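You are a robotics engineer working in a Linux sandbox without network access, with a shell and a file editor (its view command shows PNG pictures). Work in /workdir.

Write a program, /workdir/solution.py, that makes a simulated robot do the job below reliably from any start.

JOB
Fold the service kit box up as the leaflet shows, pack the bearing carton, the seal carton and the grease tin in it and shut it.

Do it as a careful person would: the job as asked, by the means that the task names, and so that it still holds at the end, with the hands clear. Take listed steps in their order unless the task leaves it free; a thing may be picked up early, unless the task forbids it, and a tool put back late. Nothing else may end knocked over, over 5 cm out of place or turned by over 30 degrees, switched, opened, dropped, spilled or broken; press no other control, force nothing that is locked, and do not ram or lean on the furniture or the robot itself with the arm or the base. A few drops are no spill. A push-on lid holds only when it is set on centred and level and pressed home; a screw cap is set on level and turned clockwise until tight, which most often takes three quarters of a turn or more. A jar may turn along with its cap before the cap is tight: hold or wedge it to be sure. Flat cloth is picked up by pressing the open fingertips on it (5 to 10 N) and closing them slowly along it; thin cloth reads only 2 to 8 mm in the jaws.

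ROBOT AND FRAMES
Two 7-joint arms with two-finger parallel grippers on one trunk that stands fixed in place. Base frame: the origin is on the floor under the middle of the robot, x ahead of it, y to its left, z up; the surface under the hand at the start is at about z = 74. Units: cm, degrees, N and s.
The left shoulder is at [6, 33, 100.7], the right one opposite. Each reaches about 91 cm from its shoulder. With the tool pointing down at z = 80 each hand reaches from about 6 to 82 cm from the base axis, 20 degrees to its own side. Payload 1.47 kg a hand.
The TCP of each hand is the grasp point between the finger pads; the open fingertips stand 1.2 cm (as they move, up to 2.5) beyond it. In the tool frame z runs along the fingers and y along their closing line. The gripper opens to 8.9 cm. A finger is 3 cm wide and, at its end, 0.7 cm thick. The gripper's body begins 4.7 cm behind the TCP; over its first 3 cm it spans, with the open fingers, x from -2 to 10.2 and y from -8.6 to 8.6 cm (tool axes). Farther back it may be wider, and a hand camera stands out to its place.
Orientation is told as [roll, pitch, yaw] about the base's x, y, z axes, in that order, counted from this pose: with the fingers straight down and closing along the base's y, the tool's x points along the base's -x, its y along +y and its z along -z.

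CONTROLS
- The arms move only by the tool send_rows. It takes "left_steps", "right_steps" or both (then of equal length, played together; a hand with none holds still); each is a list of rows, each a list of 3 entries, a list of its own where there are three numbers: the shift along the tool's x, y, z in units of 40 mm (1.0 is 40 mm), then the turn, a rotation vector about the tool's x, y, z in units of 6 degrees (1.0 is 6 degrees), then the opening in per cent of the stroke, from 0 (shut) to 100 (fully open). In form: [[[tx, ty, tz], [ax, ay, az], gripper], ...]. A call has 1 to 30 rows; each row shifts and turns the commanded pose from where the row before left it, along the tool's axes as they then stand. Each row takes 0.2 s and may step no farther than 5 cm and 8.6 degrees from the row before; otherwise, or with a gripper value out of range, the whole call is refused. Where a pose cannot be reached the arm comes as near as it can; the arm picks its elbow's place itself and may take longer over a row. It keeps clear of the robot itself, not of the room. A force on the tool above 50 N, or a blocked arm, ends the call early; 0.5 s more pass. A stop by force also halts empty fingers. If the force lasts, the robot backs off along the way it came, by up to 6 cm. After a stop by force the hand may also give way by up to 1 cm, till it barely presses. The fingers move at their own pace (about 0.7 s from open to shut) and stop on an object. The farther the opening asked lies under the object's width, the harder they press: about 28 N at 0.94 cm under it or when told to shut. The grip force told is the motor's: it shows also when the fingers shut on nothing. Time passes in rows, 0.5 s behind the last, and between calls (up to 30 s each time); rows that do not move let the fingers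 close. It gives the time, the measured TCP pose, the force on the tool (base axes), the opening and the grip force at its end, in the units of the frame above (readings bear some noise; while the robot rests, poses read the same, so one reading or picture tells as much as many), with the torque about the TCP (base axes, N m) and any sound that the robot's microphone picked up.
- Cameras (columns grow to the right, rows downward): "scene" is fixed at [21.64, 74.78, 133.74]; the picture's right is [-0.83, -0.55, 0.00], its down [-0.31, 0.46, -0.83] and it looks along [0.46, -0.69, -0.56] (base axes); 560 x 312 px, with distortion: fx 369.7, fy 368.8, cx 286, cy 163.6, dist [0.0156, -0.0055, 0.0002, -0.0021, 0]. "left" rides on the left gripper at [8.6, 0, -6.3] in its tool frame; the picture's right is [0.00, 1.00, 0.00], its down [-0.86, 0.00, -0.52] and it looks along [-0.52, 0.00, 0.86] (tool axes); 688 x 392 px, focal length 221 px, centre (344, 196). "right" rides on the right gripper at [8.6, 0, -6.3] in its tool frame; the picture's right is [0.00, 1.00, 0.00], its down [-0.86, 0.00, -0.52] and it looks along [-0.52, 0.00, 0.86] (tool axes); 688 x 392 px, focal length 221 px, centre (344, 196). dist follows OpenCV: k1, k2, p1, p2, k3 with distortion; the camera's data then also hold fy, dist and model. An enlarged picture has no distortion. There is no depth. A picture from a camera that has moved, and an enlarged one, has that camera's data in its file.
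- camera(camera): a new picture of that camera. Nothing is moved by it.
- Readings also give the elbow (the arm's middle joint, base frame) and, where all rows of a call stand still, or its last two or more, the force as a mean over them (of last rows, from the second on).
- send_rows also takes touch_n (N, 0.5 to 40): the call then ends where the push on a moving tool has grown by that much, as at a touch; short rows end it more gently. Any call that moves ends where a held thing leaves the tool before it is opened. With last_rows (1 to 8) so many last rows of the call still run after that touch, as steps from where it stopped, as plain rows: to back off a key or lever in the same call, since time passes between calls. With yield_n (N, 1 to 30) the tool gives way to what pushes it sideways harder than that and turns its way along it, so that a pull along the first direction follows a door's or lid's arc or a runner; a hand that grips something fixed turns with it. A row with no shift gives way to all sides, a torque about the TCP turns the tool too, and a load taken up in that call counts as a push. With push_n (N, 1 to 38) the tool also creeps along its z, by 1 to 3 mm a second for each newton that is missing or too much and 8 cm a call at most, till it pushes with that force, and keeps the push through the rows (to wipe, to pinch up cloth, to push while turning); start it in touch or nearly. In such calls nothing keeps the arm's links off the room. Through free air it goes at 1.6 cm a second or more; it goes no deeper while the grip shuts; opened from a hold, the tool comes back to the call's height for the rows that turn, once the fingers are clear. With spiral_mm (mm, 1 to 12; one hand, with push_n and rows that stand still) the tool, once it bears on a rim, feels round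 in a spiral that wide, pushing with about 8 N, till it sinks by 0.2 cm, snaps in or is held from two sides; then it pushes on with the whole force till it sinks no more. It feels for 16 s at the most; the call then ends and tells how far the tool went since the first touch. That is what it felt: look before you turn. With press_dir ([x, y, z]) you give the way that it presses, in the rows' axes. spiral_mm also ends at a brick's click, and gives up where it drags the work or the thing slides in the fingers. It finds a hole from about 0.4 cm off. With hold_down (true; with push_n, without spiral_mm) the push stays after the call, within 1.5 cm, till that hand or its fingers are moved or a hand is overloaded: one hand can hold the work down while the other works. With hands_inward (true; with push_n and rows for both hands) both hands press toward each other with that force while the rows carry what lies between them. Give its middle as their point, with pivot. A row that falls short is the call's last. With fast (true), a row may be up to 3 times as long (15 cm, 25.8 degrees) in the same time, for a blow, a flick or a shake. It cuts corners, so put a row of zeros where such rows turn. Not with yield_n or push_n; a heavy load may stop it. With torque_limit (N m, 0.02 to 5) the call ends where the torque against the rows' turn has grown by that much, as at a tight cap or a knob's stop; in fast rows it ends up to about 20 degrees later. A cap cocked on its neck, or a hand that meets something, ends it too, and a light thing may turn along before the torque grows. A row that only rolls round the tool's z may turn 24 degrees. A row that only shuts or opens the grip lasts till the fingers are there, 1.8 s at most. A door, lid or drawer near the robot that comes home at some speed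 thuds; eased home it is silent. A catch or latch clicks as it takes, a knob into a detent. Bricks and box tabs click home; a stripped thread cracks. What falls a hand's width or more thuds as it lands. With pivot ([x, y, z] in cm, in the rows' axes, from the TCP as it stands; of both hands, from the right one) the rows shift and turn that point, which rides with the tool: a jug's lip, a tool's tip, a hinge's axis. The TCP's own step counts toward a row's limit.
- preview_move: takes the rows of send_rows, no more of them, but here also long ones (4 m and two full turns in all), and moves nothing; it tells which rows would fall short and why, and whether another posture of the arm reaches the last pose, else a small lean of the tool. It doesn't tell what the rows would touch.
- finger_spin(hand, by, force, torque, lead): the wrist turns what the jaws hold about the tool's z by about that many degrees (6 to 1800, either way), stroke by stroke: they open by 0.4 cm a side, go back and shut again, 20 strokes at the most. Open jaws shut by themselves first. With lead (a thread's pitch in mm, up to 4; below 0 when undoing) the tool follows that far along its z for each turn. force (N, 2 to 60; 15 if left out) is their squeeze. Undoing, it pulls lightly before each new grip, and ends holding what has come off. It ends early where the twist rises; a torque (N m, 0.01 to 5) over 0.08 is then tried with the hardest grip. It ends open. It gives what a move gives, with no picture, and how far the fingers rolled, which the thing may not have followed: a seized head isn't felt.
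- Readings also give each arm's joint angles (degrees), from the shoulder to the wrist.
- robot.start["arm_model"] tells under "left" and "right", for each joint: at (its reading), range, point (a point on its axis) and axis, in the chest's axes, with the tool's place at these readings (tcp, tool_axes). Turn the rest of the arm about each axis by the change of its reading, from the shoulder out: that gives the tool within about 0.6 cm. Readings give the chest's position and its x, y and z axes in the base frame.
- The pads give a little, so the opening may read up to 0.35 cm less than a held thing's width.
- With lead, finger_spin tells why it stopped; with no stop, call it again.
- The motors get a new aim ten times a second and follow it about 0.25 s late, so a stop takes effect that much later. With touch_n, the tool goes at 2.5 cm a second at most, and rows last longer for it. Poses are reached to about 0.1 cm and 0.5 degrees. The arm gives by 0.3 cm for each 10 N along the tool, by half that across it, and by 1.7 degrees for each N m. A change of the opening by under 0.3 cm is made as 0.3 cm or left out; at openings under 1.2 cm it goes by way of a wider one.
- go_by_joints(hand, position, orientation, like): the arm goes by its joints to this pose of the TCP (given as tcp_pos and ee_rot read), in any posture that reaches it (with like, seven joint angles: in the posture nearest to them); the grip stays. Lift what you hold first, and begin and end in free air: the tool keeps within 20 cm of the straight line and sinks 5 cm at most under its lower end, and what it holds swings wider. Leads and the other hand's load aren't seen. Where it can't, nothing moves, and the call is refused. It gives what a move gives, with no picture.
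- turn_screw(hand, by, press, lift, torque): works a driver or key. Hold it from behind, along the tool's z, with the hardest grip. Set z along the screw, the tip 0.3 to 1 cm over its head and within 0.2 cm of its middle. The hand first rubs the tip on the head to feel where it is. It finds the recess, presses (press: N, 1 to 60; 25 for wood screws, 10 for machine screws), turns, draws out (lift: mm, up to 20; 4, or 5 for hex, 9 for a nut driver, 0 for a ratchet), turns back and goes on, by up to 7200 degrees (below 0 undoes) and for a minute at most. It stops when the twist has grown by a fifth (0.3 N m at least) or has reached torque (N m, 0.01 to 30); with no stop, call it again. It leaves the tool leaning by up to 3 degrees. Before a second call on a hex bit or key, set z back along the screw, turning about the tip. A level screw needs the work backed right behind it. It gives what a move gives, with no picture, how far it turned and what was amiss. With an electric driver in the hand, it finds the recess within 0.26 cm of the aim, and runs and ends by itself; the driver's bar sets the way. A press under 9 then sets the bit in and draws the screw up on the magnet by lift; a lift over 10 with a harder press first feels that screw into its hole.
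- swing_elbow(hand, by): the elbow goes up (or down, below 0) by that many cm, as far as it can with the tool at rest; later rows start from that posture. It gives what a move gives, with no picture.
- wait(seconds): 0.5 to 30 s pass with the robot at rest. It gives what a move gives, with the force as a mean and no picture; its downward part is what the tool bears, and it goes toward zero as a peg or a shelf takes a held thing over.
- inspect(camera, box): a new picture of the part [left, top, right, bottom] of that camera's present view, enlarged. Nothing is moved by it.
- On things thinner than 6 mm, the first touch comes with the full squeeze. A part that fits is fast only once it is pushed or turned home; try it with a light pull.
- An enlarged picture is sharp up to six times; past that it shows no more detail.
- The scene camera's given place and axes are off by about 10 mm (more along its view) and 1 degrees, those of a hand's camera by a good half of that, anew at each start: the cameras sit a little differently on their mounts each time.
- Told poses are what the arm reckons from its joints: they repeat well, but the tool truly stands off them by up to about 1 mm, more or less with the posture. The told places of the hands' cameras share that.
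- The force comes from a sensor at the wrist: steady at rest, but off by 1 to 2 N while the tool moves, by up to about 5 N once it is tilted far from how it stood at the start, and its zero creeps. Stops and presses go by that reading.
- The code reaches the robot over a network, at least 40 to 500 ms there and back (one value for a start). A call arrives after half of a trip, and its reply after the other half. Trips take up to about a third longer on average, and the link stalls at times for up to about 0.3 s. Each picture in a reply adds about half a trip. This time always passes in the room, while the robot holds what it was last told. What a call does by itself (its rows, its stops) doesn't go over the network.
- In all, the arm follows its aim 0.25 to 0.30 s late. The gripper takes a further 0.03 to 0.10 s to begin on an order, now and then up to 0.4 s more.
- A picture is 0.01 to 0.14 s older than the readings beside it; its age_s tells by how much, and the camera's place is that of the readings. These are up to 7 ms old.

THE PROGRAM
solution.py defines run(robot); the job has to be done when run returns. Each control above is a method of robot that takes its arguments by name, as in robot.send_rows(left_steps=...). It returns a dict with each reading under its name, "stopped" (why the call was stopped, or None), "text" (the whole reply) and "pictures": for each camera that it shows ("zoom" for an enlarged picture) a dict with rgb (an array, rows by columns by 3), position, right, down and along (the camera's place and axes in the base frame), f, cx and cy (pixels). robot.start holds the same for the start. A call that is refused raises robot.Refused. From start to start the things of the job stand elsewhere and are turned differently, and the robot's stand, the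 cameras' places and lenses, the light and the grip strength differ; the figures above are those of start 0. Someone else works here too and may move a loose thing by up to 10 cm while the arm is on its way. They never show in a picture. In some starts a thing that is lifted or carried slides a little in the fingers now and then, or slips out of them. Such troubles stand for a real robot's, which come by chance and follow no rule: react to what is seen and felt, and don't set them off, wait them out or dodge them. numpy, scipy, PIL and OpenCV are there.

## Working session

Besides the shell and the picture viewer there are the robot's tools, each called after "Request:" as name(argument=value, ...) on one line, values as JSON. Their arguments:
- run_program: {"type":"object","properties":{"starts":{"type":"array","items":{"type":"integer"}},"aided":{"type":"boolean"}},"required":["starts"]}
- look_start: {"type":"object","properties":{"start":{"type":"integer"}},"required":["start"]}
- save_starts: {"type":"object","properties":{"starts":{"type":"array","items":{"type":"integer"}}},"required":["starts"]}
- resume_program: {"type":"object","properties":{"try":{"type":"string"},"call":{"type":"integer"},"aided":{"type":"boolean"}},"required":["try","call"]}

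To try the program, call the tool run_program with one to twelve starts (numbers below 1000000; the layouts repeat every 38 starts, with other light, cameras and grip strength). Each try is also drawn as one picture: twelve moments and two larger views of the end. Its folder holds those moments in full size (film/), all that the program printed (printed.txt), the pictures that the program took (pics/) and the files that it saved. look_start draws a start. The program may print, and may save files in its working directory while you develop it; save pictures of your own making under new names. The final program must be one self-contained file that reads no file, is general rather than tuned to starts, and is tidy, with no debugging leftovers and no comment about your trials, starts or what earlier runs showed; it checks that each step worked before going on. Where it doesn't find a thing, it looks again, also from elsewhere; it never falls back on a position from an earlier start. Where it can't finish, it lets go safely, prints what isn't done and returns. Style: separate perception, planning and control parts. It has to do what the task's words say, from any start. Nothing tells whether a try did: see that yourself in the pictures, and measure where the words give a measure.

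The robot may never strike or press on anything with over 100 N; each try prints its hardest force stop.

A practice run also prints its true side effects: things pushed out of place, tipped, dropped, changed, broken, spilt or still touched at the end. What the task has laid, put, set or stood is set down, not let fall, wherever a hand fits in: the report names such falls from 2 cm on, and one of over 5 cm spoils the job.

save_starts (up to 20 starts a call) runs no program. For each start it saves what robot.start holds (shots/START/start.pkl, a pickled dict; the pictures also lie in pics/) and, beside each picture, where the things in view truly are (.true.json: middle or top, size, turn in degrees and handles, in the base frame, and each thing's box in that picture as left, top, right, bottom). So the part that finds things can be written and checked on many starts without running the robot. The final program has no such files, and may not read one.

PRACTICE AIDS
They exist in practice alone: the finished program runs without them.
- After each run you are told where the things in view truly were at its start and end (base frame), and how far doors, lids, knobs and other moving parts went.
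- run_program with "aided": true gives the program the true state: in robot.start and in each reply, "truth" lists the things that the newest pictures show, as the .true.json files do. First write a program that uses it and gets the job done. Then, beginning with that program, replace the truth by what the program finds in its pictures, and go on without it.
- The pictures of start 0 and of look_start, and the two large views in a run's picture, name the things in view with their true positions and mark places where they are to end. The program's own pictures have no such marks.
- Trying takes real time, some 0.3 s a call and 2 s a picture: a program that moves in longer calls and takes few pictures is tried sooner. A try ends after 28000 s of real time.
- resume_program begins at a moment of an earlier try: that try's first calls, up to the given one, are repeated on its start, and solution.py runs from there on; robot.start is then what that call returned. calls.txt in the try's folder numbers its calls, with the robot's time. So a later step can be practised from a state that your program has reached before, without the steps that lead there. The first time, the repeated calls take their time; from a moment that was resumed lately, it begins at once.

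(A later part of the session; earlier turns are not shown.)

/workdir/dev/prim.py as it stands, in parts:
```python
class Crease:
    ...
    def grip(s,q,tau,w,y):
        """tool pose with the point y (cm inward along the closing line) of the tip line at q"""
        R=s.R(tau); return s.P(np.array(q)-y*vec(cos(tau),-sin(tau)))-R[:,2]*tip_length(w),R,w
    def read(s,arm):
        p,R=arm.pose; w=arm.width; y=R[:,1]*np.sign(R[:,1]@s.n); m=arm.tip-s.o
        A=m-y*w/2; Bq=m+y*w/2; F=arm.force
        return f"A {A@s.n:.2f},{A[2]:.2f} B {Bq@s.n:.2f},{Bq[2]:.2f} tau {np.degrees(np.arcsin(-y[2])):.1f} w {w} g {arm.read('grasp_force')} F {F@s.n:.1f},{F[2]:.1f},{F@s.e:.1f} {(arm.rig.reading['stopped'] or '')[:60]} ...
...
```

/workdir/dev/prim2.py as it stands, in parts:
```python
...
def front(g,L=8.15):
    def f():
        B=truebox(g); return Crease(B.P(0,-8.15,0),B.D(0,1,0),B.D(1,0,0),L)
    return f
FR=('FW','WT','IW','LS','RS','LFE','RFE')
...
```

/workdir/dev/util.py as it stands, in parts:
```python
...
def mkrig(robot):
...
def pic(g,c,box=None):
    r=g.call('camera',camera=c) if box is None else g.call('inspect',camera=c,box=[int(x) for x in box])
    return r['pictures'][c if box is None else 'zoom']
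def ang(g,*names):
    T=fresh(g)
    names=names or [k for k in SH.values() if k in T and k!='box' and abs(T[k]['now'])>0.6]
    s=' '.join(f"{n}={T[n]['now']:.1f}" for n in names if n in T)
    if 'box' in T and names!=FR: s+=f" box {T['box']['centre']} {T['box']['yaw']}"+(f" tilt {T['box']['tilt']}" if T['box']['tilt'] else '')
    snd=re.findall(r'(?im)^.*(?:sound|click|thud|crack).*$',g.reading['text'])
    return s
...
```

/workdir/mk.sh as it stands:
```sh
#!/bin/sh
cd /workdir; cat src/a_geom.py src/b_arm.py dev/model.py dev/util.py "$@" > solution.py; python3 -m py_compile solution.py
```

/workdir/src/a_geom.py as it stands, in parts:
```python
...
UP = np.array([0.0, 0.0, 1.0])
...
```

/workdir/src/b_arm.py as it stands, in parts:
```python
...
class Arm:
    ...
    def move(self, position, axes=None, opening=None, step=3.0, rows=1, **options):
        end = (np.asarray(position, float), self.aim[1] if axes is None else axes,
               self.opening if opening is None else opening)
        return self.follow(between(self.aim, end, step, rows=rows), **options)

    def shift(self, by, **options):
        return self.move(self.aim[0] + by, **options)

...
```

```bash
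cd /workdir && tail -14 runs/046_start33/calls.txt | tr '\n' ';'; head -12 runs/046_start33/printed.txt | cut -c1-170; cat > dev/f9.py <<'EOF'
def run(robot):
    g=mkrig(robot); F,K=g.arms['right'],g.arms['left']; arm=F
    pic(g,'right'); S=front(g)()
    def go(a,b,z,n=3):
        for _ in range(3):
            if not arm.move(*S.grip((a,z),0,b-a,-(b-a)/2),rows=n): break
        print(' go',b,z,S.read(arm),ang(g,*FR[:3]))
    print(S.read(arm),ang(g,*FR))
    go(-0.1,3.2,1.3); go(-0.1,2.9,0.55); go(-0.1,2.4,0.5); go(-0.1,2.0,0.65); go(-0.1,1.6,0.8); go(-0.1,1.2,0.85); go(-0.1,0.8,0.85)
    go(0.3,0.3,0.85); go(0.3,0.3,0.5); pic(g,'right')
    go(-0.3,1.3,0.5); go(-1.5,2.5,0.5); arm.shift(UP*6); print(ang(g,*FR))
EOF
./mk.sh dev/prim.py dev/prim2.py dev/f9.py
```

```text
291 544.5 s send_rows;292 547.0 s send_rows;293 548.8 s send_rows;294 550.2 s send_rows;295 551.6 s send_rows;296 553.6 s send_rows;297 555.0 s send_rows;298 557.2 s send_rows;299 559.1 s send_rows;300 560.5 s send_rows;301 562.0 s send_rows;302 564.0 s send_rows;303 565.2 s send_rows;304 565.3 s camera; eared -45.3 154.6 LFE=80.3 LS=83.2 RS=96.3 box [50.5, -4.9, 74.2] -9.0
 eared -45.3 154.0 LBE=79.9 LS=82.7 RS=96.3 box [50.4, -4.8, 74.2] -8.0
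 eared -45.1 154.7 RFE=80.5 LS=90.7 RS=82.6 box [50.5, -4.8, 74.2] -9.0
 eared -45.3 154.1 RBE=80.0 RS=82.8 box [50.5, -4.8, 74.2] -8.0
LS=90.7 RS=90.7 LFE=80.1 RFE=80.4 LBE=79.7 RBE=80.0 RW=21.6 box [50.5, -4.8, 74.2] -8.0
 tip l tip [-9.16  2.03  5.  ] F [-1.3 -1.1 -2.4] w 0.28  | FW=15.0 BW=-0.9 LID=-0.2 box [50.5, -5.0, 76.3] -8.0 tilt 15
 tip l tip [-9.25  0.26  7.7 ] F [-2.6 -0.5 -4.7] w 0.32  | FW=31.4 BW=-0.9 LID=-0.3 box [50.4, -5.9, 78.4] -8.0 tilt 31
 tip l tip [-9.16 -2.51  9.96] F [-1.3  1.  -3.8] w 0.32  | FW=49.5 BW=-0.9 LID=-0.3 box [50.2, -7.6, 80.4] -8.0 tilt 50
 tip l tip [-9.14  1.1   6.7 ] F [-1.   1.3 -1.7] w 0.28  | FW=24.8 BW=-0.9 LID=-0.3 box [50.5, -5.5, 77.6] -8.0 tilt 25
 tipped LS=90.0 RS=86.8 LFE=80.1 RFE=80.0 LBE=79.7 RBE=80.0 FW=16.9 LW=7.8 box [50.7, -4.7, 74.2] -8.0
hold l tip [0.   2.69 0.83] F [ 0.4 -0.4 29.4] w 0.0  | LS=90.0 RS=86.8 LFE=80.1 RFE=80.0 LBE=79.7 RBE=80.0 FW=16.9 box [50.8, -4.8, 74.1] -8.0
 lift A -2.90,6.94 B 2.01,8.24 tau -14.8 w 5.08 g 1.0 F -2.3,0.5,0.0  FW=62.2 box [50.8, -4.8, 74.1] -8.0
```

```bash
cd /workdir; ls; cat mk.sh; wc -l src/* dev/*; cat src/a_geom.py src/b_arm.py
```

```text
__pycache__
dev
mk.sh
pics
runs
shots
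solution.py
src
start0
tools
v
#!/bin/sh
cd /workdir; cat src/a_geom.py src/b_arm.py dev/model.py dev/util.py "$@" > solution.py; python3 -m py_compile solution.py
  120 src/a_geom.py
  125 src/b_arm.py
  123 dev/base.py
   27 dev/e1.py
   14 dev/e10.py
   23 dev/e11.py
   14 dev/e12.py
   15 dev/e13.py
   41 dev/e2.py
   30 dev/e3.py
   18 dev/e4.py
   27 dev/e5.py
   13 dev/e6.py
   25 dev/e7.py
   13 dev/e8.py
   21 dev/e9.py
   16 dev/f1.py
    6 dev/f2.py
    6 dev/f3.py
   13 dev/f4.py
    8 dev/f5.py
    9 dev/f6.py
   26 dev/f7.py
   15 dev/f8.py
   11 dev/f9.py
    1 dev/model.py
   80 dev/prim.py
  128 dev/prim2.py
   59 dev/util.py
 1027 total
import re

import cv2
import numpy as np
from scipy.optimize import least_squares
from scipy.spatial.transform import Rotation

# ======================================================================
# Geometry helpers
# ======================================================================

UP = np.array([0.0, 0.0, 1.0])
TOOL_DOWN = np.diag([-1.0, 1.0, -1.0])
STROKE = 8.88
TIP_THICKNESS = 0.6
TIP_HALF_WIDTH = 1.5


class Trouble(Exception):
    """A step could not be done."""


def vec(*values):
    return np.array(values, float)


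def unit(v):
    v = np.asarray(v, float)
    return v / np.linalg.norm(v)


def sin(degrees):
    return np.sin(np.radians(degrees))


def cos(degrees):
    return np.cos(np.radians(degrees))


def wrap(degrees, period=360.0):
    return (degrees + period / 2) % period - period / 2


def turn(axis, degrees):
    return Rotation.from_rotvec(unit(axis) * np.radians(degrees)).as_matrix()


def rotvec(matrix):
    return Rotation.from_matrix(matrix).as_rotvec()


def tool_axes(along, camera_side):
    """Tool axes with the fingers along one direction and the camera toward another."""
    z = unit(along)
    x = unit(np.asarray(camera_side, float) - z * (z @ camera_side))
    return np.column_stack([x, np.cross(z, x), z])


def tip_length(opening):
    """How far the fingertips stand beyond the TCP at this opening."""
    spread = 3.546 - (STROKE - opening) / 2
    return np.sqrt(5.5 ** 2 - spread ** 2) - 3.004


def between(start, end, step=3.0, angle=8.0, rows=1):
    """Evenly spaced poses on the straight way from one pose to another."""
    (p, a), (q, b) = start[:2], end[:2]
    spin = rotvec(a.T @ b)
    n = int(max(rows, np.ceil(np.linalg.norm(q - p) / step), np.ceil(np.degrees(np.linalg.norm(spin)) / angle)))
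    return [(p + (q - p) * k / n, a @ Rotation.from_rotvec(spin * k / n).as_matrix()) + tuple(end[2:])
            for k in range(1, n + 1)]


class Kinematics:
    """One arm's joint model, used to choose plain elbow-up postures."""

    def __init__(self, model, chest, chest_axes):
        axes = np.array(chest_axes, float).T
        self.at = np.array(model["at"], float)
        self.range = np.array(model["range"], float)
        self.axis = [axes @ unit(a) for a in model["axis"]]
        self.point = [chest + axes @ p for p in model["point"]]
        self.tcp = chest + axes @ model["tcp"]
        self.tool = Rotation.from_matrix(axes @ np.array(model["tool_axes"], float).T).as_matrix()

    def chain(self, joints):
        """The tool's pose, and a point on each joint's axis with that axis."""
        rotation, shift, hinges = np.eye(3), np.zeros(3), []
        for axis, point, change in zip(self.axis, self.point, joints - self.at):
            hinges.append((rotation @ point + shift, rotation @ axis))
            step = turn(axis, change)
            shift = shift + rotation @ (point - step @ point)
            rotation = rotation @ step
        return rotation @ self.tcp + shift, rotation @ self.tool, hinges

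    def forward(self, joints):
        return self.chain(joints)[:2]

    def give(self, joints, force, torque):
        """Shift (cm) and turn (rad) of the tool under a force (N) and a torque (N m)."""
        tcp, axes, hinges = self.chain(joints)
        jacobian = np.array([np.concatenate([np.cross(a, tcp - p) / 100, a]) for p, a in hinges]).T
        motion = jacobian @ jacobian.T @ np.concatenate([force, torque]) / 950
        along = axes[:, 2] * (axes[:, 2] @ force)
        return 100 * motion[:3] + 0.027 * along + 0.019 * (force - along), motion[3:] + 0.028 * torque

    def posture(self, position, axes):
        """Joint angles that reach the pose with the elbow up, or None."""
        reach = position - 20 * axes[:, 2] - self.point[0]
        heading = np.degrees(np.arctan2(reach[1], reach[0]))
        camera = np.degrees(np.arctan2(axes[1, 0], axes[0, 0]))
        mirror = np.sign(self.axis[0][2])
        seed = vec(mirror * heading, 15, 0, 125, 0, 40, mirror * np.clip(wrap(heading - camera), -165, 165))

        def error(joints):
            p, r = self.forward(joints)
            return np.concatenate([p - position, 20 * rotvec(r.T @ axes), 0.001 * (joints - seed)[[2, 4]]])

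        fit = least_squares(error, seed, bounds=(self.range[:, 0] + 3, self.range[:, 1] - 3), max_nfev=60)
        return fit.x if np.abs(fit.fun[:6]).max() < 0.2 else None


# ======================================================================
# Control: one arm
# ======================================================================

class Rig:
    """The robot with its latest readings and its two arms."""

    def __init__(self, robot):
        self.robot = robot
        self.reading = dict(robot.start)
        self.arms = {hand: Arm(self, hand) for hand in ("left", "right")}

    def call(self, control, **arguments):
        reply = getattr(self.robot, control)(**arguments)
        self.reading.update(reply)
        return reply


class Arm:
    """One arm. It keeps the pose last asked for, since rows count from there."""

    def __init__(self, rig, hand):
        self.rig, self.hand = rig, hand
        start = rig.reading
        self.side = 1.0 if hand == "left" else -1.0
        self.model = Kinematics(start["arm_model"][hand], np.array(start["chest position"]), start["chest axes"])
        self.aim = self.pose
        self.opening = min(self.width, STROKE)

    def read(self, name):
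        return np.array(self.rig.reading[f"{self.hand}_{name}"], float)

    @property
    def pose(self):
        return self.read("tcp_pos"), Rotation.from_euler("xyz", self.read("ee_rot"), degrees=True).as_matrix() @ TOOL_DOWN

    @property
    def force(self):
        return self.read("contact_force")

    @property
    def width(self):
        return float(self.read("width"))

    @property
    def tip(self):
        position, axes = self.pose
        return position + axes[:, 2] * tip_length(self.width)

    def rows(self, way):
        (p, a), opening, rows = self.aim, self.opening, []
        for q, b, *rest in way:
            opening = rest[0] if rest else opening
            rows.append([(a.T @ (q - p) / 4).tolist(), (np.degrees(rotvec(a.T @ b)) / 6).tolist(),
                         float(np.clip(100 * opening / STROKE, 0, 100))])
            p, a = q, b
        return rows

    def follow(self, way, **options):
        """Play a list of (position, axes[, opening]); gives why it stopped early, or None."""
        for first in range(0, len(way), 30):
            part = way[first:first + 30]
            rows = self.rows(part)
            stopped = self.rig.call("send_rows", **{self.hand + "_steps": rows}, **options)["stopped"]
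            if not stopped:
                self.aim, self.opening = tuple(part[-1][:2]), rows[-1][2] * STROKE / 100
                continue
            found = re.search(r"in row (\d+)", stopped)
            row = min(int(found.group(1)), len(part)) - 1 if found else len(part) - 1
            self.opening = rows[row][2] * STROKE / 100
            before, after = (self.aim if row == 0 else part[row - 1]), part[row]
            line = after[0] - before[0]
            if "row's line" in stopped and line @ line > 1e-8:
                share = (self.pose[0] - before[0]) @ line / (line @ line)
                spin = rotvec(before[1].T @ after[1]) * np.clip(share, 0, 1)
                self.aim = before[0] + line * share, before[1] @ Rotation.from_rotvec(spin).as_matrix()
            else:
                self.aim = self.pose
            return stopped
        return None

    def move(self, position, axes=None, opening=None, step=3.0, rows=1, **options):
        end = (np.asarray(position, float), self.aim[1] if axes is None else axes,
               self.opening if opening is None else opening)
        return self.follow(between(self.aim, end, step, rows=rows), **options)

    def shift(self, by, **options):
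        return self.move(self.aim[0] + by, **options)

    def travel(self, position, axes):
        """Go through free air to a pose, in the plain posture."""
        posture = self.model.posture(position, axes)
        if posture is None:
            raise Trouble(f"the {self.hand} hand cannot reach {np.round(position, 1)}")
        angles = Rotation.from_matrix(axes @ TOOL_DOWN).as_euler("xyz", degrees=True)
        reply = self.rig.call("go_by_joints", hand=self.hand, position=position.tolist(),
                              orientation=angles.tolist(), like=posture.tolist())
        self.aim = self.pose if reply["stopped"] else (position, axes)
        return reply["stopped"]

    def loaded(self, pose, force, point):
        """What to ask for so that the tool stands at a pose while a force bears on a point of it."""
        shift, spin = self.model.give(self.read("joint angles"), force, np.cross(point - pose[0], force) / 100)
        return (pose[0] - shift, Rotation.from_rotvec(-spin).as_matrix() @ pose[1]) + tuple(pose[2:])

    def touch(self, by, newtons=3.0, step=0.2):
        """Move until something is felt; tells whether it was."""
        return self.shift(by, step=step, touch_n=newtons) is not None

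    def press_down(self, newtons, point):
        """From a touch, press straight down and stay so while the other hand works."""
        pose = self.touched = self.pose
        goal = self.loaded(pose, newtons * UP, point)
        self.follow(between(self.aim, goal, rows=4))
        way = unit(goal[0] - pose[0])
        self.rig.call("send_rows", **{self.hand + "_steps": self.rows([self.aim] * 2)},
                      push_n=-newtons * way[2], hold_down=True, press_dir=(self.aim[1].T @ way).tolist())
        self.aim = self.pose

    def let_up(self):
        """Take the pressure off the way it was put on, so that nothing is dragged, and rise."""
        position, axes = self.touched
        self.follow(between(self.aim, (position, axes), rows=4) + [(position + UP * z, axes) for z in (0.3, 1, 3, 6, 9)])
```

```bash
cd /workdir; cat dev/model.py dev/util.py dev/prim.py
```

```text
MODEL={'arm_model': {'left': {'at': [44.07, -17.2, -7.09, 119.02, -2.09, 77.98, -142.44], 'range': [[-175.0, 175.0], [-116.0, 118.0], [-175.0, 175.0], [-3.0, 181.0], [-175.0, 175.0], [-95.0, 178.0], [-175.0, 175.0]], 'point': [[6.0, 33.0, 0.0], [6.0, 33.0, 0.0], [-0.23, 39.03, 27.99], [3.8, 36.03, 29.53], [31.74, 14.77, 30.02], [31.74, 14.77, 30.02], [37.76, 10.1, 20.33]], 'axis': [[0.0, 0.0, -1.0], [0.6955, 0.7185, 0.0], [0.2125, -0.2057, -0.9553], [0.6055, 0.795, -0.0365], [-0.7737, 0.5988, 0.2069], [0.6119, 0.7909, -0.0007], [-0.0007, 0.0015, 1.0]], 'slides': [False, False, False, False, False, False, False], 'tcp': [37.77, 10.08, 5.35], 'tool_axes': [[-1.0, 0.0029, -0.0007], [0.0029, 1.0, -0.0015], [0.0007, -0.0015, -1.0]]}, 'right': {'at': [72.97, -46.87, -39.85, 124.7, -27.99, 94.06, -138.83], 'range': [[-175.0, 175.0], [-116.0, 118.0], [-175.0, 175.0], [-3.0, 181.0], [-175.0, 175.0],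 [-95.0, 178.0], [-175.0, 175.0]], 'point': [[6.0, -33.0, 0.0], [6.0, -33.0, 0.0], [-0.26, -53.45, 20.03], [3.76, -51.8, 22.97], [31.53, -32.4, 32.25], [31.53, -32.4, 32.25], [37.26, -27.41, 22.55]], 'axis': [[0.0, 0.0, 1.0], [-0.9562, 0.2928, 0.0], [-0.2137, -0.6978, 0.6837], [-0.6058, 0.6437, 0.4676], [0.7517, 0.6556, 0.0714], [-0.6572, 0.7537, -0.0006], [0.0008, -0.0001, -1.0]], 'slides': [False, False, False, False, False, False, False], 'tcp': [37.28, -27.41, 7.57], 'tool_axes': [[-1.0, 0.0014, -0.0008], [0.0014, 1.0, -0.0001], [0.0008, -0.0001, -1.0]]}}, 'chest position': [0.0, 0.01, 100.7], 'chest axes': [[1.0, -0.0002, 0.0], [0.0002, 1.0, 0.0], [0.0, 0.0, 1.0]]}


# ---------------------------------------------------------------- dev only
SH={'left side':'LS','right side':'RS','left front ear':'LFE','right front ear':'RFE','left back ear':'LBE','right back ear':'RBE','front wall':'FW','wall top':'WT','inner wall':'IW','back wall':'BW','lid':'LID','left lid wing':'LW','right lid wing':'RW','lid flap':'FL','':'box'}
import pickle,os
def mkrig(robot):
    if 'arm_model' not in robot.start:
        robot.start.update(MODEL)
    g=Rig(robot); plain=g.call
    def call(c,**k):
        r=plain(c,**k); seen(g)
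        for l in r['text'].split('\n'):
            if re.search('(?i)short|near as|clear of|sound|click|thud|crack',l): print('   !!',l[:200])
        return r
    g.call=call; seen(g); return g
CACHE={}
def seen(g):
    CACHE.update(fresh(g))
def truth(g): return CACHE
def fresh(g):
    out={}
    for t in g.reading.get('truth') or []:
        n=t['name'].replace('service kit box','').strip(); out[SH.get(n,n)]=t
    return out
def pic(g,c,box=None):
    r=g.call('camera',camera=c) if box is None else g.call('inspect',camera=c,box=[int(x) for x in box])
    return r['pictures'][c if box is None else 'zoom']
def ang(g,*names):
    T=fresh(g)
    names=names or [k for k in SH.values() if k in T and k!='box' and abs(T[k]['now'])>0.6]
    s=' '.join(f"{n}={T[n]['now']:.1f}" for n in names if n in T)
    if 'box' in T and names!=FR: s+=f" box {T['box']['centre']} {T['box']['yaw']}"+(f" tilt {T['box']['tilt']}" if T['box']['tilt'] else '')
    snd=re.findall(r'(?im)^.*(?:sound|click|thud|crack).*$',g.reading['text'])
    return s
class TB:
    def __init__(s,x,y,yaw): s.o=vec(x,y,74.0); s.R=turn(UP,yaw); s.yaw=yaw
    def P(s,*p): return s.o+s.R@np.array(p if len(p)==3 else p[0],float)
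    def D(s,*p): return s.R@np.array(p if len(p)==3 else p[0],float)
    def inv(s,p): return s.R.T@(np.array(p)-s.o)
def truebox(g):
    T=fresh(g); T=T if 'box' in T else truth(g); c=np.array(T['box']['centre'][:2]); a=T['box']['yaw']
    ref={'BW':(0,8.15),'FW':(0,-8.15),'LS':(-9.15,0),'RS':(9.15,0)}
    A=[(0,0)];B=[c]
    for n,p in ref.items():
        if n in T: A.append(p);B.append(T[n]['pivot'][:2])
    if 'BW' in T and 'LID' in T:
        v=8.15+3.81*cos(T['BW']['now']); A.append((0,v));B.append(T['LID']['pivot'][:2])
        if 'FL' in T: A.append((0,v+15.3*cos(T['BW']['now']+T['LID']['now'])));B.append(T['FL']['pivot'][:2])
    A=np.array(A,float);B=np.array(B,float)
    if len(A)>2:
        A0=A-A.mean(0);B0=B-B.mean(0)
        a=np.degrees(np.arctan2((A0[:,0]*B0[:,1]-A0[:,1]*B0[:,0]).sum(),(A0*B0).sum()))
    c=B.mean(0)-turn(UP,a)[:2,:2]@A.mean(0)
    return TB(c[0],c[1],a)
def st(g,arm,B,tag='',off=(0,0,0),*names):
    p,R=arm.pose
    print(tag,arm.hand[0],'tip',B.inv(arm.tip+R@np.array(off,float)).round(2),'F',(B.R.T@arm.force).round(1),'w',arm.width,(g.reading['stopped'] or '')[:70],'|',ang(g,*names))
def at(point,R,w=0,off=(0,0,0)):
    return point-R@(vec(0,0,tip_length(w))+off),R,w
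class Crease:
    """Cross-section through a level crease: s runs inward from it, z up from the table."""
    def __init__(s,o,n,cam,L):
        s.o=np.array(o,float); s.n=unit(n); e=np.cross(UP,s.n); s.e=e if e@np.array(cam,float)>0 else -e; s.L=L
    def D(s,q): return s.n*q[0]+UP*q[1]
    def P(s,q): return s.o+s.D(q)
    def R(s,tau): return tool_axes(-s.n*sin(tau)-UP*cos(tau),s.e)
    def on(s,phi,r,out=0.15): return vec(-r*cos(phi)-out*sin(phi),0.15+r*sin(phi)-out*cos(phi))
    def grip(s,q,tau,w,y):
        """tool pose with the point y (cm inward along the closing line) of the tip line at q"""
        R=s.R(tau); return s.P(np.array(q)-y*vec(cos(tau),-sin(tau)))-R[:,2]*tip_length(w),R,w
    def read(s,arm):
        p,R=arm.pose; w=arm.width; y=R[:,1]*np.sign(R[:,1]@s.n); m=arm.tip-s.o
        A=m-y*w/2; Bq=m+y*w/2; F=arm.force
        return f"A {A@s.n:.2f},{A[2]:.2f} B {Bq@s.n:.2f},{Bq[2]:.2f} tau {np.degrees(np.arcsin(-y[2])):.1f} w {w} g {arm.read('grasp_force')} F {F@s.n:.1f},{F[2]:.1f},{F@s.e:.1f} {(arm.rig.reading['stopped'] or '')[:60]}"
def hover(arm,pose,z=86):
    p=pose[0].copy(); p[2]=max(p[2]+5,z)
    if arm.aim[0][2]<z-1: arm.shift(UP*(z-arm.aim[0][2]))
    arm.travel(p,pose[1])
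def heave(g,arm,getS,name,end,Fa,Fp,back,high=0.0,alpha=6,verbose=False):
    S=getS(); L=S.L; w=5
    hover(arm,S.grip((-L-0.6,0),-alpha,w,-w/2)); pic(g,arm.hand); S=getS()
    cz=TIP_THICKNESS*sin(alpha)
    corner=lambda:(arm.tip-S.o)@S.n-arm.width/2*cos(alpha)
    arm.move(*S.grip((-L-0.5,cz+1),-alpha,w,-w/2),rows=4); F0=arm.force; arm.move(*S.grip((-L-0.5,cz-0.1),-alpha,w,-w/2),rows=3)
    z=arm.tip[2]-arm.width/2*sin(alpha)-S.o[2]; print(' down',S.read(arm))
    S.o=S.o+UP*(z-cz)
    def pose(q,F): return arm.loaded(S.grip(q,-alpha,w,-w/2),-S.D(F),S.P(q))
    for _ in range(4):
        arm.follow(between(arm.aim,pose((-L,cz+0.04),(Fa,0)),rows=3)); print(' edge',S.read(arm))
        push=-(arm.force-F0)@S.n
        S.o=S.o+S.n*(Fa-push)*0.07
        if abs(Fa-push)<0.8: break
    def arc(phi):
        f=Fp*min(1,phi/10)
        q=S.on(phi,L,0.15-cz-0.04-high)-vec(0,high)
        return pose(q,Fa*vec(cos(phi),-sin(phi))+f*vec(sin(phi),cos(phi)))
    n=int(max(12,end*L/57/1.0))
    way=[arc(x) for x in end*np.linspace(0,1,n+1)[1:]**1.3]
    for i in range(0,n,5 if verbose else 30):
        arm.follow(way[i:i+(5 if verbose else 30)]); print(' heave',S.read(arm),ang(g,name))
    way=[arc(x) for x in np.linspace(end,back,8)[1:]]
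    arm.follow(way+between(way[-1],(way[-1][0]-S.n*2.5,way[-1][1]),rows=3)); print(' heaved',ang(g,name))
    if truth(g)[name]['now']<3: raise SystemExit
def hold(g,H,B,u,v,lean,N,z=0.3,cam=None):
    R=B.R@tool_axes(-UP-vec(*lean,0),vec(0,np.sign(lean[1]),0) if cam is None else vec(*cam,0))
    low=vec(-1.5*np.sign(R[2,0]) if abs(R[2,0])>0.02 else 0,0,0)
    hover(H,at(B.P(u,v,0),R,0,low))
    H.move(*at(B.P(u,v,z+0.6),R,0,low),rows=5)
    H.touch(-UP*1.5,step=0.3)
    H.press_down(N,B.P(u,v,z))
def lift(g,arm,getS,name,alpha=15,end=112,Fp=5.7):
    S=getS(); L=S.L; w=5
    hover(arm,S.grip((-L-0.6,0),-alpha,w,-w/2)); pic(g,arm.hand); S=getS(); rest=truth(g)[name]['now']
    cz=TIP_THICKNESS*sin(alpha)
    face=vec(-sin(alpha),cos(alpha)); m=min(1.0,(S.on(rest,L)[1]-cz-0.05)/cos(alpha)); q=S.on(rest,L)-face*m-vec(0.7,0)
    arm.move(*S.grip(q+[0,1.5],-alpha,w,-w/2),rows=4); arm.move(*S.grip(q,-alpha,w,-w/2),rows=3)
    way=[]; r=L-0.8
    for phi in np.r_[rest,rest,np.arange(rest+3,end,4),end]:
        f=Fp*min(1,(phi-rest+1)/12); k=np.clip((phi-45)/(45-alpha),0,1)
        gam=(alpha+14)*(1-k)+k*(90-phi)
        q=S.on(phi,L)-face*(m*(1-k)+0.8*k) if phi<90-alpha else S.on(phi,r)
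        F=f/sin(gam+phi)*(1+k*0.15)
        way.append(arm.loaded(S.grip(q,-alpha,w,-w/2),-S.D((F*cos(gam),F*sin(gam))),S.P(q)))
    for i in range(0,len(way),15):
        arm.follow(way[i:i+15]); print(' lift',S.read(arm),ang(g,name))
    arm.shift(-S.n*3+UP*1.5,rows=3); print(' lifted',ang(g,name))
def overbend(g,arm,getS,name,end,Fp=5.0,more=()):
    S=getS(); L=S.L; r=L-0.6; rest=truth(g)[name]['now']; t=TIP_THICKNESS
    first=S.on(rest,r)-vec(0.9,0)
    arm.shift(UP*3,opening=0,rows=4); arm.move(*S.grip(first+[0,3],0,0,t)); arm.move(*S.grip(first,0,0,t))
    way=[]
    for phi in np.r_[np.arange(rest,end,8),end]:
        F=Fp*(phi-rest)/(end-rest); q=S.on(phi,r)
        way.append(arm.loaded(S.grip(q,0,0,t),-S.D((F*sin(phi),F*cos(phi))),S.P(q)))
    arm.follow(way); print(' over',S.read(arm),ang(g,name,*more))
    arm.follow(way[-2::-2]+[S.grip(first,0,0,t),S.grip(first+[0,3],0,0,t)]); print(' bent',ang(g,name,*more))
def release(H):
    if hasattr(H,'touched'): H.let_up()
    else: H.shift(UP*1.0,rows=3); H.shift(UP*9,rows=8)
```

```bash
cd /workdir; cat dev/prim2.py dev/f8.py dev/f9.py
```

```text
def heave(g,arm,getS,name,end,Fa=9.0,Fp=1.2,high=0.0,alpha=4,verbose=False):
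    S=getS(); L=S.L; w=5
    hover(arm,S.grip((-L-0.8,0),-alpha,w,-w/2)); pic(g,arm.hand); S=getS()
    cz=TIP_THICKNESS*sin(alpha)
    arm.move(*S.grip((-L-0.8,cz+1),-alpha,w,-w/2),rows=4); F0=arm.force; arm.move(*S.grip((-L-0.8,cz-0.1),-alpha,w,-w/2),rows=4)
    z=arm.tip[2]-arm.width/2*sin(alpha)-S.o[2]
    if verbose: print(' down',S.read(arm))
    S.o=S.o+UP*(z-cz)
    def arc(phi,give):
        f=Fp*min(1,phi/12); rad=vec(cos(phi),-sin(phi))
        q=S.on(phi,L,0.15-cz-0.01-high)-vec(0,high)+give*rad
        return arm.loaded(S.grip(q,-alpha,w,-w/2),-S.D(Fa*rad+f*vec(sin(phi),cos(phi))),S.P(q))
    def push(phi): return -(arm.force-F0)@S.D((cos(phi),-sin(phi)))
    for r in np.arange(-L-0.6,-L+1.0,0.2):
        arm.move(*S.grip((r,cz+0.01),-alpha,w,-w/2),rows=2)
        if push(0)>1.5: break
    S.o=S.o+S.n*((arm.tip-S.o)@S.n-arm.width/2*cos(alpha)+L); give=0
    for _ in range(4):
        arm.follow(between(arm.aim,arc(0,give),rows=4))
        if abs(Fa-push(0))<1: break
        give+=np.clip((Fa-push(0))*0.05,-0.3,0.3)
    print(' edge',round(r+L,2),round(give,2),S.read(arm))
    phis=np.r_[0,1.5,4,7,10,13,16,20,np.arange(25,end,5),end]
    for a,b in zip(phis,phis[1:]):
        arm.follow([arc(x,give) for x in np.linspace(a,b,7)[1:]])
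        if verbose: print(' heave',round(give,2),S.read(arm),ang(g,name)[:10])
        if push(b)<0.3: print('LOST',b); raise SystemExit
        give+=np.clip((Fa-push(b))*0.04,-0.15,0.15)
    top=ang(g,name)[:10]
    way=[arc(x,give*x/end) for x in np.linspace(end,8,24)[1:]]
    arm.follow(way+between(way[-1],(way[-1][0]-S.n*2.5,way[-1][1]),rows=6)); print(' heaved',round(give,2),top,ang(g,name))
def side(g,k,v=0,L=3.8,d=1,cam=-1):
    def f():
        B=truebox(g); return Crease(B.P(9.15*k,v,0),B.D(-k*d,0,0),B.D(0,cam,0),L)
    return f
def wing(g,k,v=20,L=3.15,d=1,cam=1):
    def f():
        B=truebox(g); return Crease(B.P(8.7*k,v,0),B.D(-k*d,0,0),B.D(0,cam,0),L)
    return f
def park(arm,y=30):
    if arm.aim[0][2]<90: arm.shift(UP*(90-arm.aim[0][2]))
    arm.move(vec(48,-5+arm.side*y,94))
def need(g,name,lo,hi=200):
    a=truth(g)[name]['now']
    if not lo<a<hi: print('FAILED',name,a); raise SystemExit
def leaned(B,k,pose,deg):
    o=B.P(9.15*k,0,0.15); T=turn(B.D(0,k,0),deg); return (o+T@(pose[0]-o),T@pose[1])+tuple(pose[2:])
def grip_side(g,arm,k,v,cam,lean,out=0):
    B=truebox(g); R=B.R@tool_axes(-UP-vec(0,cam*np.tan(np.radians(lean)),0),vec(0,cam,0))
    grip=B.P(9.15*k,v,1.5+1.5*sin(lean)); P=lambda up,w:leaned(B,k,at(grip+UP*up,R,w),out)
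    hover(arm,P(0,4),z=84); arm.move(*P(3.5,4),rows=4); arm.move(*P(0,4),rows=4); arm.move(*P(0,0),rows=6); arm.loose=leaned(B,k,at(grip,R,4),-1); arm.upright=leaned(B,k,at(grip,R,0),-1)
def ungrip(arm): arm.move(*arm.upright,rows=4); arm.move(*arm.loose,rows=4); arm.shift(UP*7,rows=4)
def ear(g,arm,k,e,name,end,out=7):
    B=truebox(g); rest=truth(g)[name]['now']; H=vec(9.15*k,7.82*e,0); R=tool_axes(-UP,B.D(0,e,0)); z=2.3
    def pose(beta,gap=0.0,up=0.0):
        d,m=vec(-k*sin(beta),e*cos(beta),0),vec(k*cos(beta),e*sin(beta),0)
        c=H+2.7*d+m*(0.15+gap+0.3*abs(m[0])+1.5*abs(m[1]))
        face=c[0]+0.3*k
        w=max(k*(H[0]-face)+0.15+np.interp(beta,[95,125],[1.5,0.05])+gap,0.3) if beta>90 else 4.05+gap
        if beta<90: w=np.interp(beta,[0,50],[1.5,w])
        p=leaned(B,k,(B.P(face+k*w/2,c[1],z+up),R),out)[0]
        return at(p,leaned(B,k,(p,R),np.interp(beta,[60,120],[0,out]))[1],w)
    hover(arm,pose(rest,1.2),z=84); arm.move(*pose(rest,1.2,3),rows=4); arm.move(*pose(rest,1.2),rows=4)
    arm.follow([pose(b) for b in np.r_[np.arange(rest,end,8),end]]); peak=truth(g)[name]['now']
    arm.follow([pose(b) for b in np.arange(end,65,-10)]+[pose(65,0,x) for x in (1,2,3,4)]); print(' eared',rest,peak,ang(g,name,'LS','RS'))
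    need(g,name,65)
def front(g,L=8.15):
    def f():
        B=truebox(g); return Crease(B.P(0,-8.15,0),B.D(0,1,0),B.D(1,0,0),L)
    return f
FR=('FW','WT','IW','LS','RS','LFE','RFE')
def hook(g,arm,getS,gamma=25):
    S=getS(); rest=truth(g)['FW']['now']; t=TIP_THICKNESS; r=3.4
    first=S.on(rest,7.3)-vec(1.2,0)
    arm.shift(UP*3,opening=0,rows=4); arm.move(*S.grip(first+[0,3],0,0,t)); arm.move(*S.grip(first,0,0,t))
    pts=[(S.on(p,7.3),(0,0)) for p in np.r_[np.arange(rest,90,8),90]]
    pts+=[(vec(0,3.82)+S.on(90+a,r+0.2),5*vec(cos(a),-sin(a))) for a in np.arange(8,90+gamma+1,8)]
    way=[arm.loaded(S.grip(q,0,0,t),-S.D(f),S.P(q)) for q,f in pts]
    for i in range(0,len(way),4):
        arm.follow(way[i:i+4]); print(' hook',S.read(arm),ang(g,*FR)[:75])
    arm.follow(way[-2::-2]+[S.grip(first,0,0,t),S.grip(first+[0,3],0,0,t)]); print(' hooked',ang(g,*FR))
def tip_up(g,P,arm,name,hinge,inward,k,v,cam,lean=0,end=50,back=24):
    """P pins the panel; arm pinches side k at v and turns the blank about the hinge."""
    B=truebox(g); grip_side(g,arm,k,v,cam,lean)
    o=B.P(*hinge,0.15); axis=np.cross(B.D(*inward,0),UP); p0,R0=arm.aim
    def arc(phi):
        T=turn(axis,phi); return o+T@(p0-o),T@R0
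    for a,b in ((0,15),(15,32),(32,end),(end,back)):
        arm.follow([arc(x) for x in np.linspace(a,b,9)[1:]]); st(g,arm,B,' tip',(0,0,0),name,'BW','LID')
    release(P)
    arm.follow([arc(x) for x in np.linspace(back,0,9)[1:]]); ungrip(arm); print(' tipped',ang(g))
def squash(g,arm,getS,name,N,r=3.0,dwell=0,fast=False,more=()):
    S=getS(); rest=truth(g)[name]['now']; t=TIP_THICKNESS
    first=S.on(min(rest,85),3.2)-vec(1.0,0)
    hover(arm,S.grip(first,0,0,t),z=82); arm.move(*S.grip(first,0,0,t),rows=4)
    way=[S.grip(S.on(p,np.interp(p,[110,150],[3.2,r])),0,0,t) for p in np.arange(rest,151,8)]
    arm.follow(way); base=arm.aim; log=''
    for i in range(8):
        f=arm.force[2]
        if f>N-2: break
        want=min(N,f+14); tip=arm.tip
        goal=arm.loaded((vec(*base[0][:2],arm.pose[0][2]-(0.25 if f<12 else 0)),base[1]),want*UP,tip)
        arm.follow(between(arm.aim,goal,rows=4)); log+=f" {arm.force[2]:.0f}N:{truth(g)[name]['now']:.0f}"
    if dwell: g.call('wait',seconds=dwell)
    print(' squash',N,r,dwell,fast,log,S.read(arm),ang(g,name,*more)[:32])
    if fast: arm.follow([S.grip(S.on(115,3.2),0,0,t),S.grip(first,0,0,t),S.grip(first+[0,3],0,0,t)])
    else: arm.follow(between(arm.aim,way[-1],rows=3)+way[::-1]+[S.grip(first,0,0,t),S.grip(first+[0,3],0,0,t)])
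    print('   ->',ang(g,name,*more)[:32])
def roll(g,arm,getS):
    S=getS(); T=truth(g); fw,wt,iw=(T[n]['now'] for n in FR[:3])
    def two(a,b):
        d=b-a; return S.grip(a,-np.degrees(np.arctan2(d[1],d[0])),np.linalg.norm(d),-np.linalg.norm(d)/2)
    tilt=58; wide=8.6*vec(cos(tilt),sin(tilt)); a=S.on(fw,3.2)-vec(1.0,0)
    first=two(a,a+wide); back=first[1][:,2]*-7
    hover(arm,(first[0]+back,first[1]),z=86); arm.move(first[0]+back,*first[1:],rows=4); arm.move(*first,rows=6); print(' at',S.read(arm),ang(g,*FR))
    arm.follow([two(S.on(p,3.2),S.on(p,3.2)+wide) for p in np.linspace(fw,90,9)]); print(' up',S.read(arm),ang(g,*FR))
    def inner(total,r=3.0):
        w=min(90,wt+(total-wt-iw)*0.7); return vec(0,3.97)+0.67*vec(sin(w),cos(w))+S.on(90+total,r)-vec(0,0.15)
    t0=wt+iw-10; a=S.on(90,3.2); b=inner(t0)
    arm.follow(between(arm.aim,two(a,b),rows=6)); print(' in',S.read(arm),ang(g,*FR))
    way=[]
    for total in np.r_[np.arange(t0,176,6),178]:
        b=inner(total); za=np.interp(total,[t0,90,130,150,180],[3.3,2.0,1.6,1.5,b[1]])
        way.append(two(vec(-0.15,min(za,b[1])),b))
    for i in range(0,len(way),4):
        arm.follow(way[i:i+4]); print(' roll',S.read(arm),ang(g,*FR))
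    arm.move(*S.grip((0.33,1.0),0,0,0),rows=4); print(' shut',S.read(arm),ang(g,*FR))
    arm.move(*S.grip((0.33,1.0),0,4,0),rows=4); arm.shift(UP*6); print(' rolled',ang(g,*FR))
def run(robot):
    g=mkrig(robot); F,K=g.arms['right'],g.arms['left']
    release(K); pic(g,'scene')
    for n in ('RFE','LFE','RBE','LBE'): CACHE[n]={'now':-45}
    for k,c in ((-1,'L'),(1,'R')):
        F.shift(vec(0,-4,3)); grip_side(g,K,k,2.5,1,22,7); ear(g,F,k,-1,c+'FE',155); ungrip(K); K.shift(vec(0,4,2))
        grip_side(g,F,k,-2.5,-1,22,7); ear(g,K,k,1,c+'BE',155); ungrip(F)
    pic(g,'scene'); print(ang(g))
    hold(g,F,truebox(g),2,-10.0,(0,-0.6),30)
    tip_up(g,F,K,'FW',(0,-8.15),(0,1),-1,3,1,lean=30)
    need(g,'FW',8); park(F); pic(g,'scene')
    hold(g,K,truebox(g),0,4.0,(0,0.4),30); st(g,K,truebox(g),'hold')
    lift(g,F,front(g),'FW',alpha=15,end=90,Fp=2)
    need(g,'FW',30); hook(g,F,front(g),gamma=15); pic(g,'right')
    roll(g,F,front(g)); pic(g,'right')
def run(robot):
    g=mkrig(robot); F,K=g.arms['right'],g.arms['left']; arm=F
    pic(g,'right'); S=front(g)()
    def go(a,b,z,n=3):
        for _ in range(3):
            if not arm.move(*S.grip((a,z),0,b-a,-(b-a)/2),rows=n): break
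        print(' go',b,z,S.read(arm),ang(g,*FR[:3]))
    print(S.read(arm),ang(g,*FR))
    go(-0.1,3.2,1.3); go(-0.1,2.9,0.55); go(-0.1,2.4,0.5); go(-0.1,2.0,0.65); go(-0.1,1.6,0.8); go(-0.1,1.2,0.85); go(-0.1,0.8,0.85)
    go(0.3,0.3,0.85); go(0.3,0.3,0.5); pic(g,'right')
    go(-0.3,1.3,0.5); go(-1.5,2.5,0.5); arm.shift(UP*6); print(ang(g,*FR))
```

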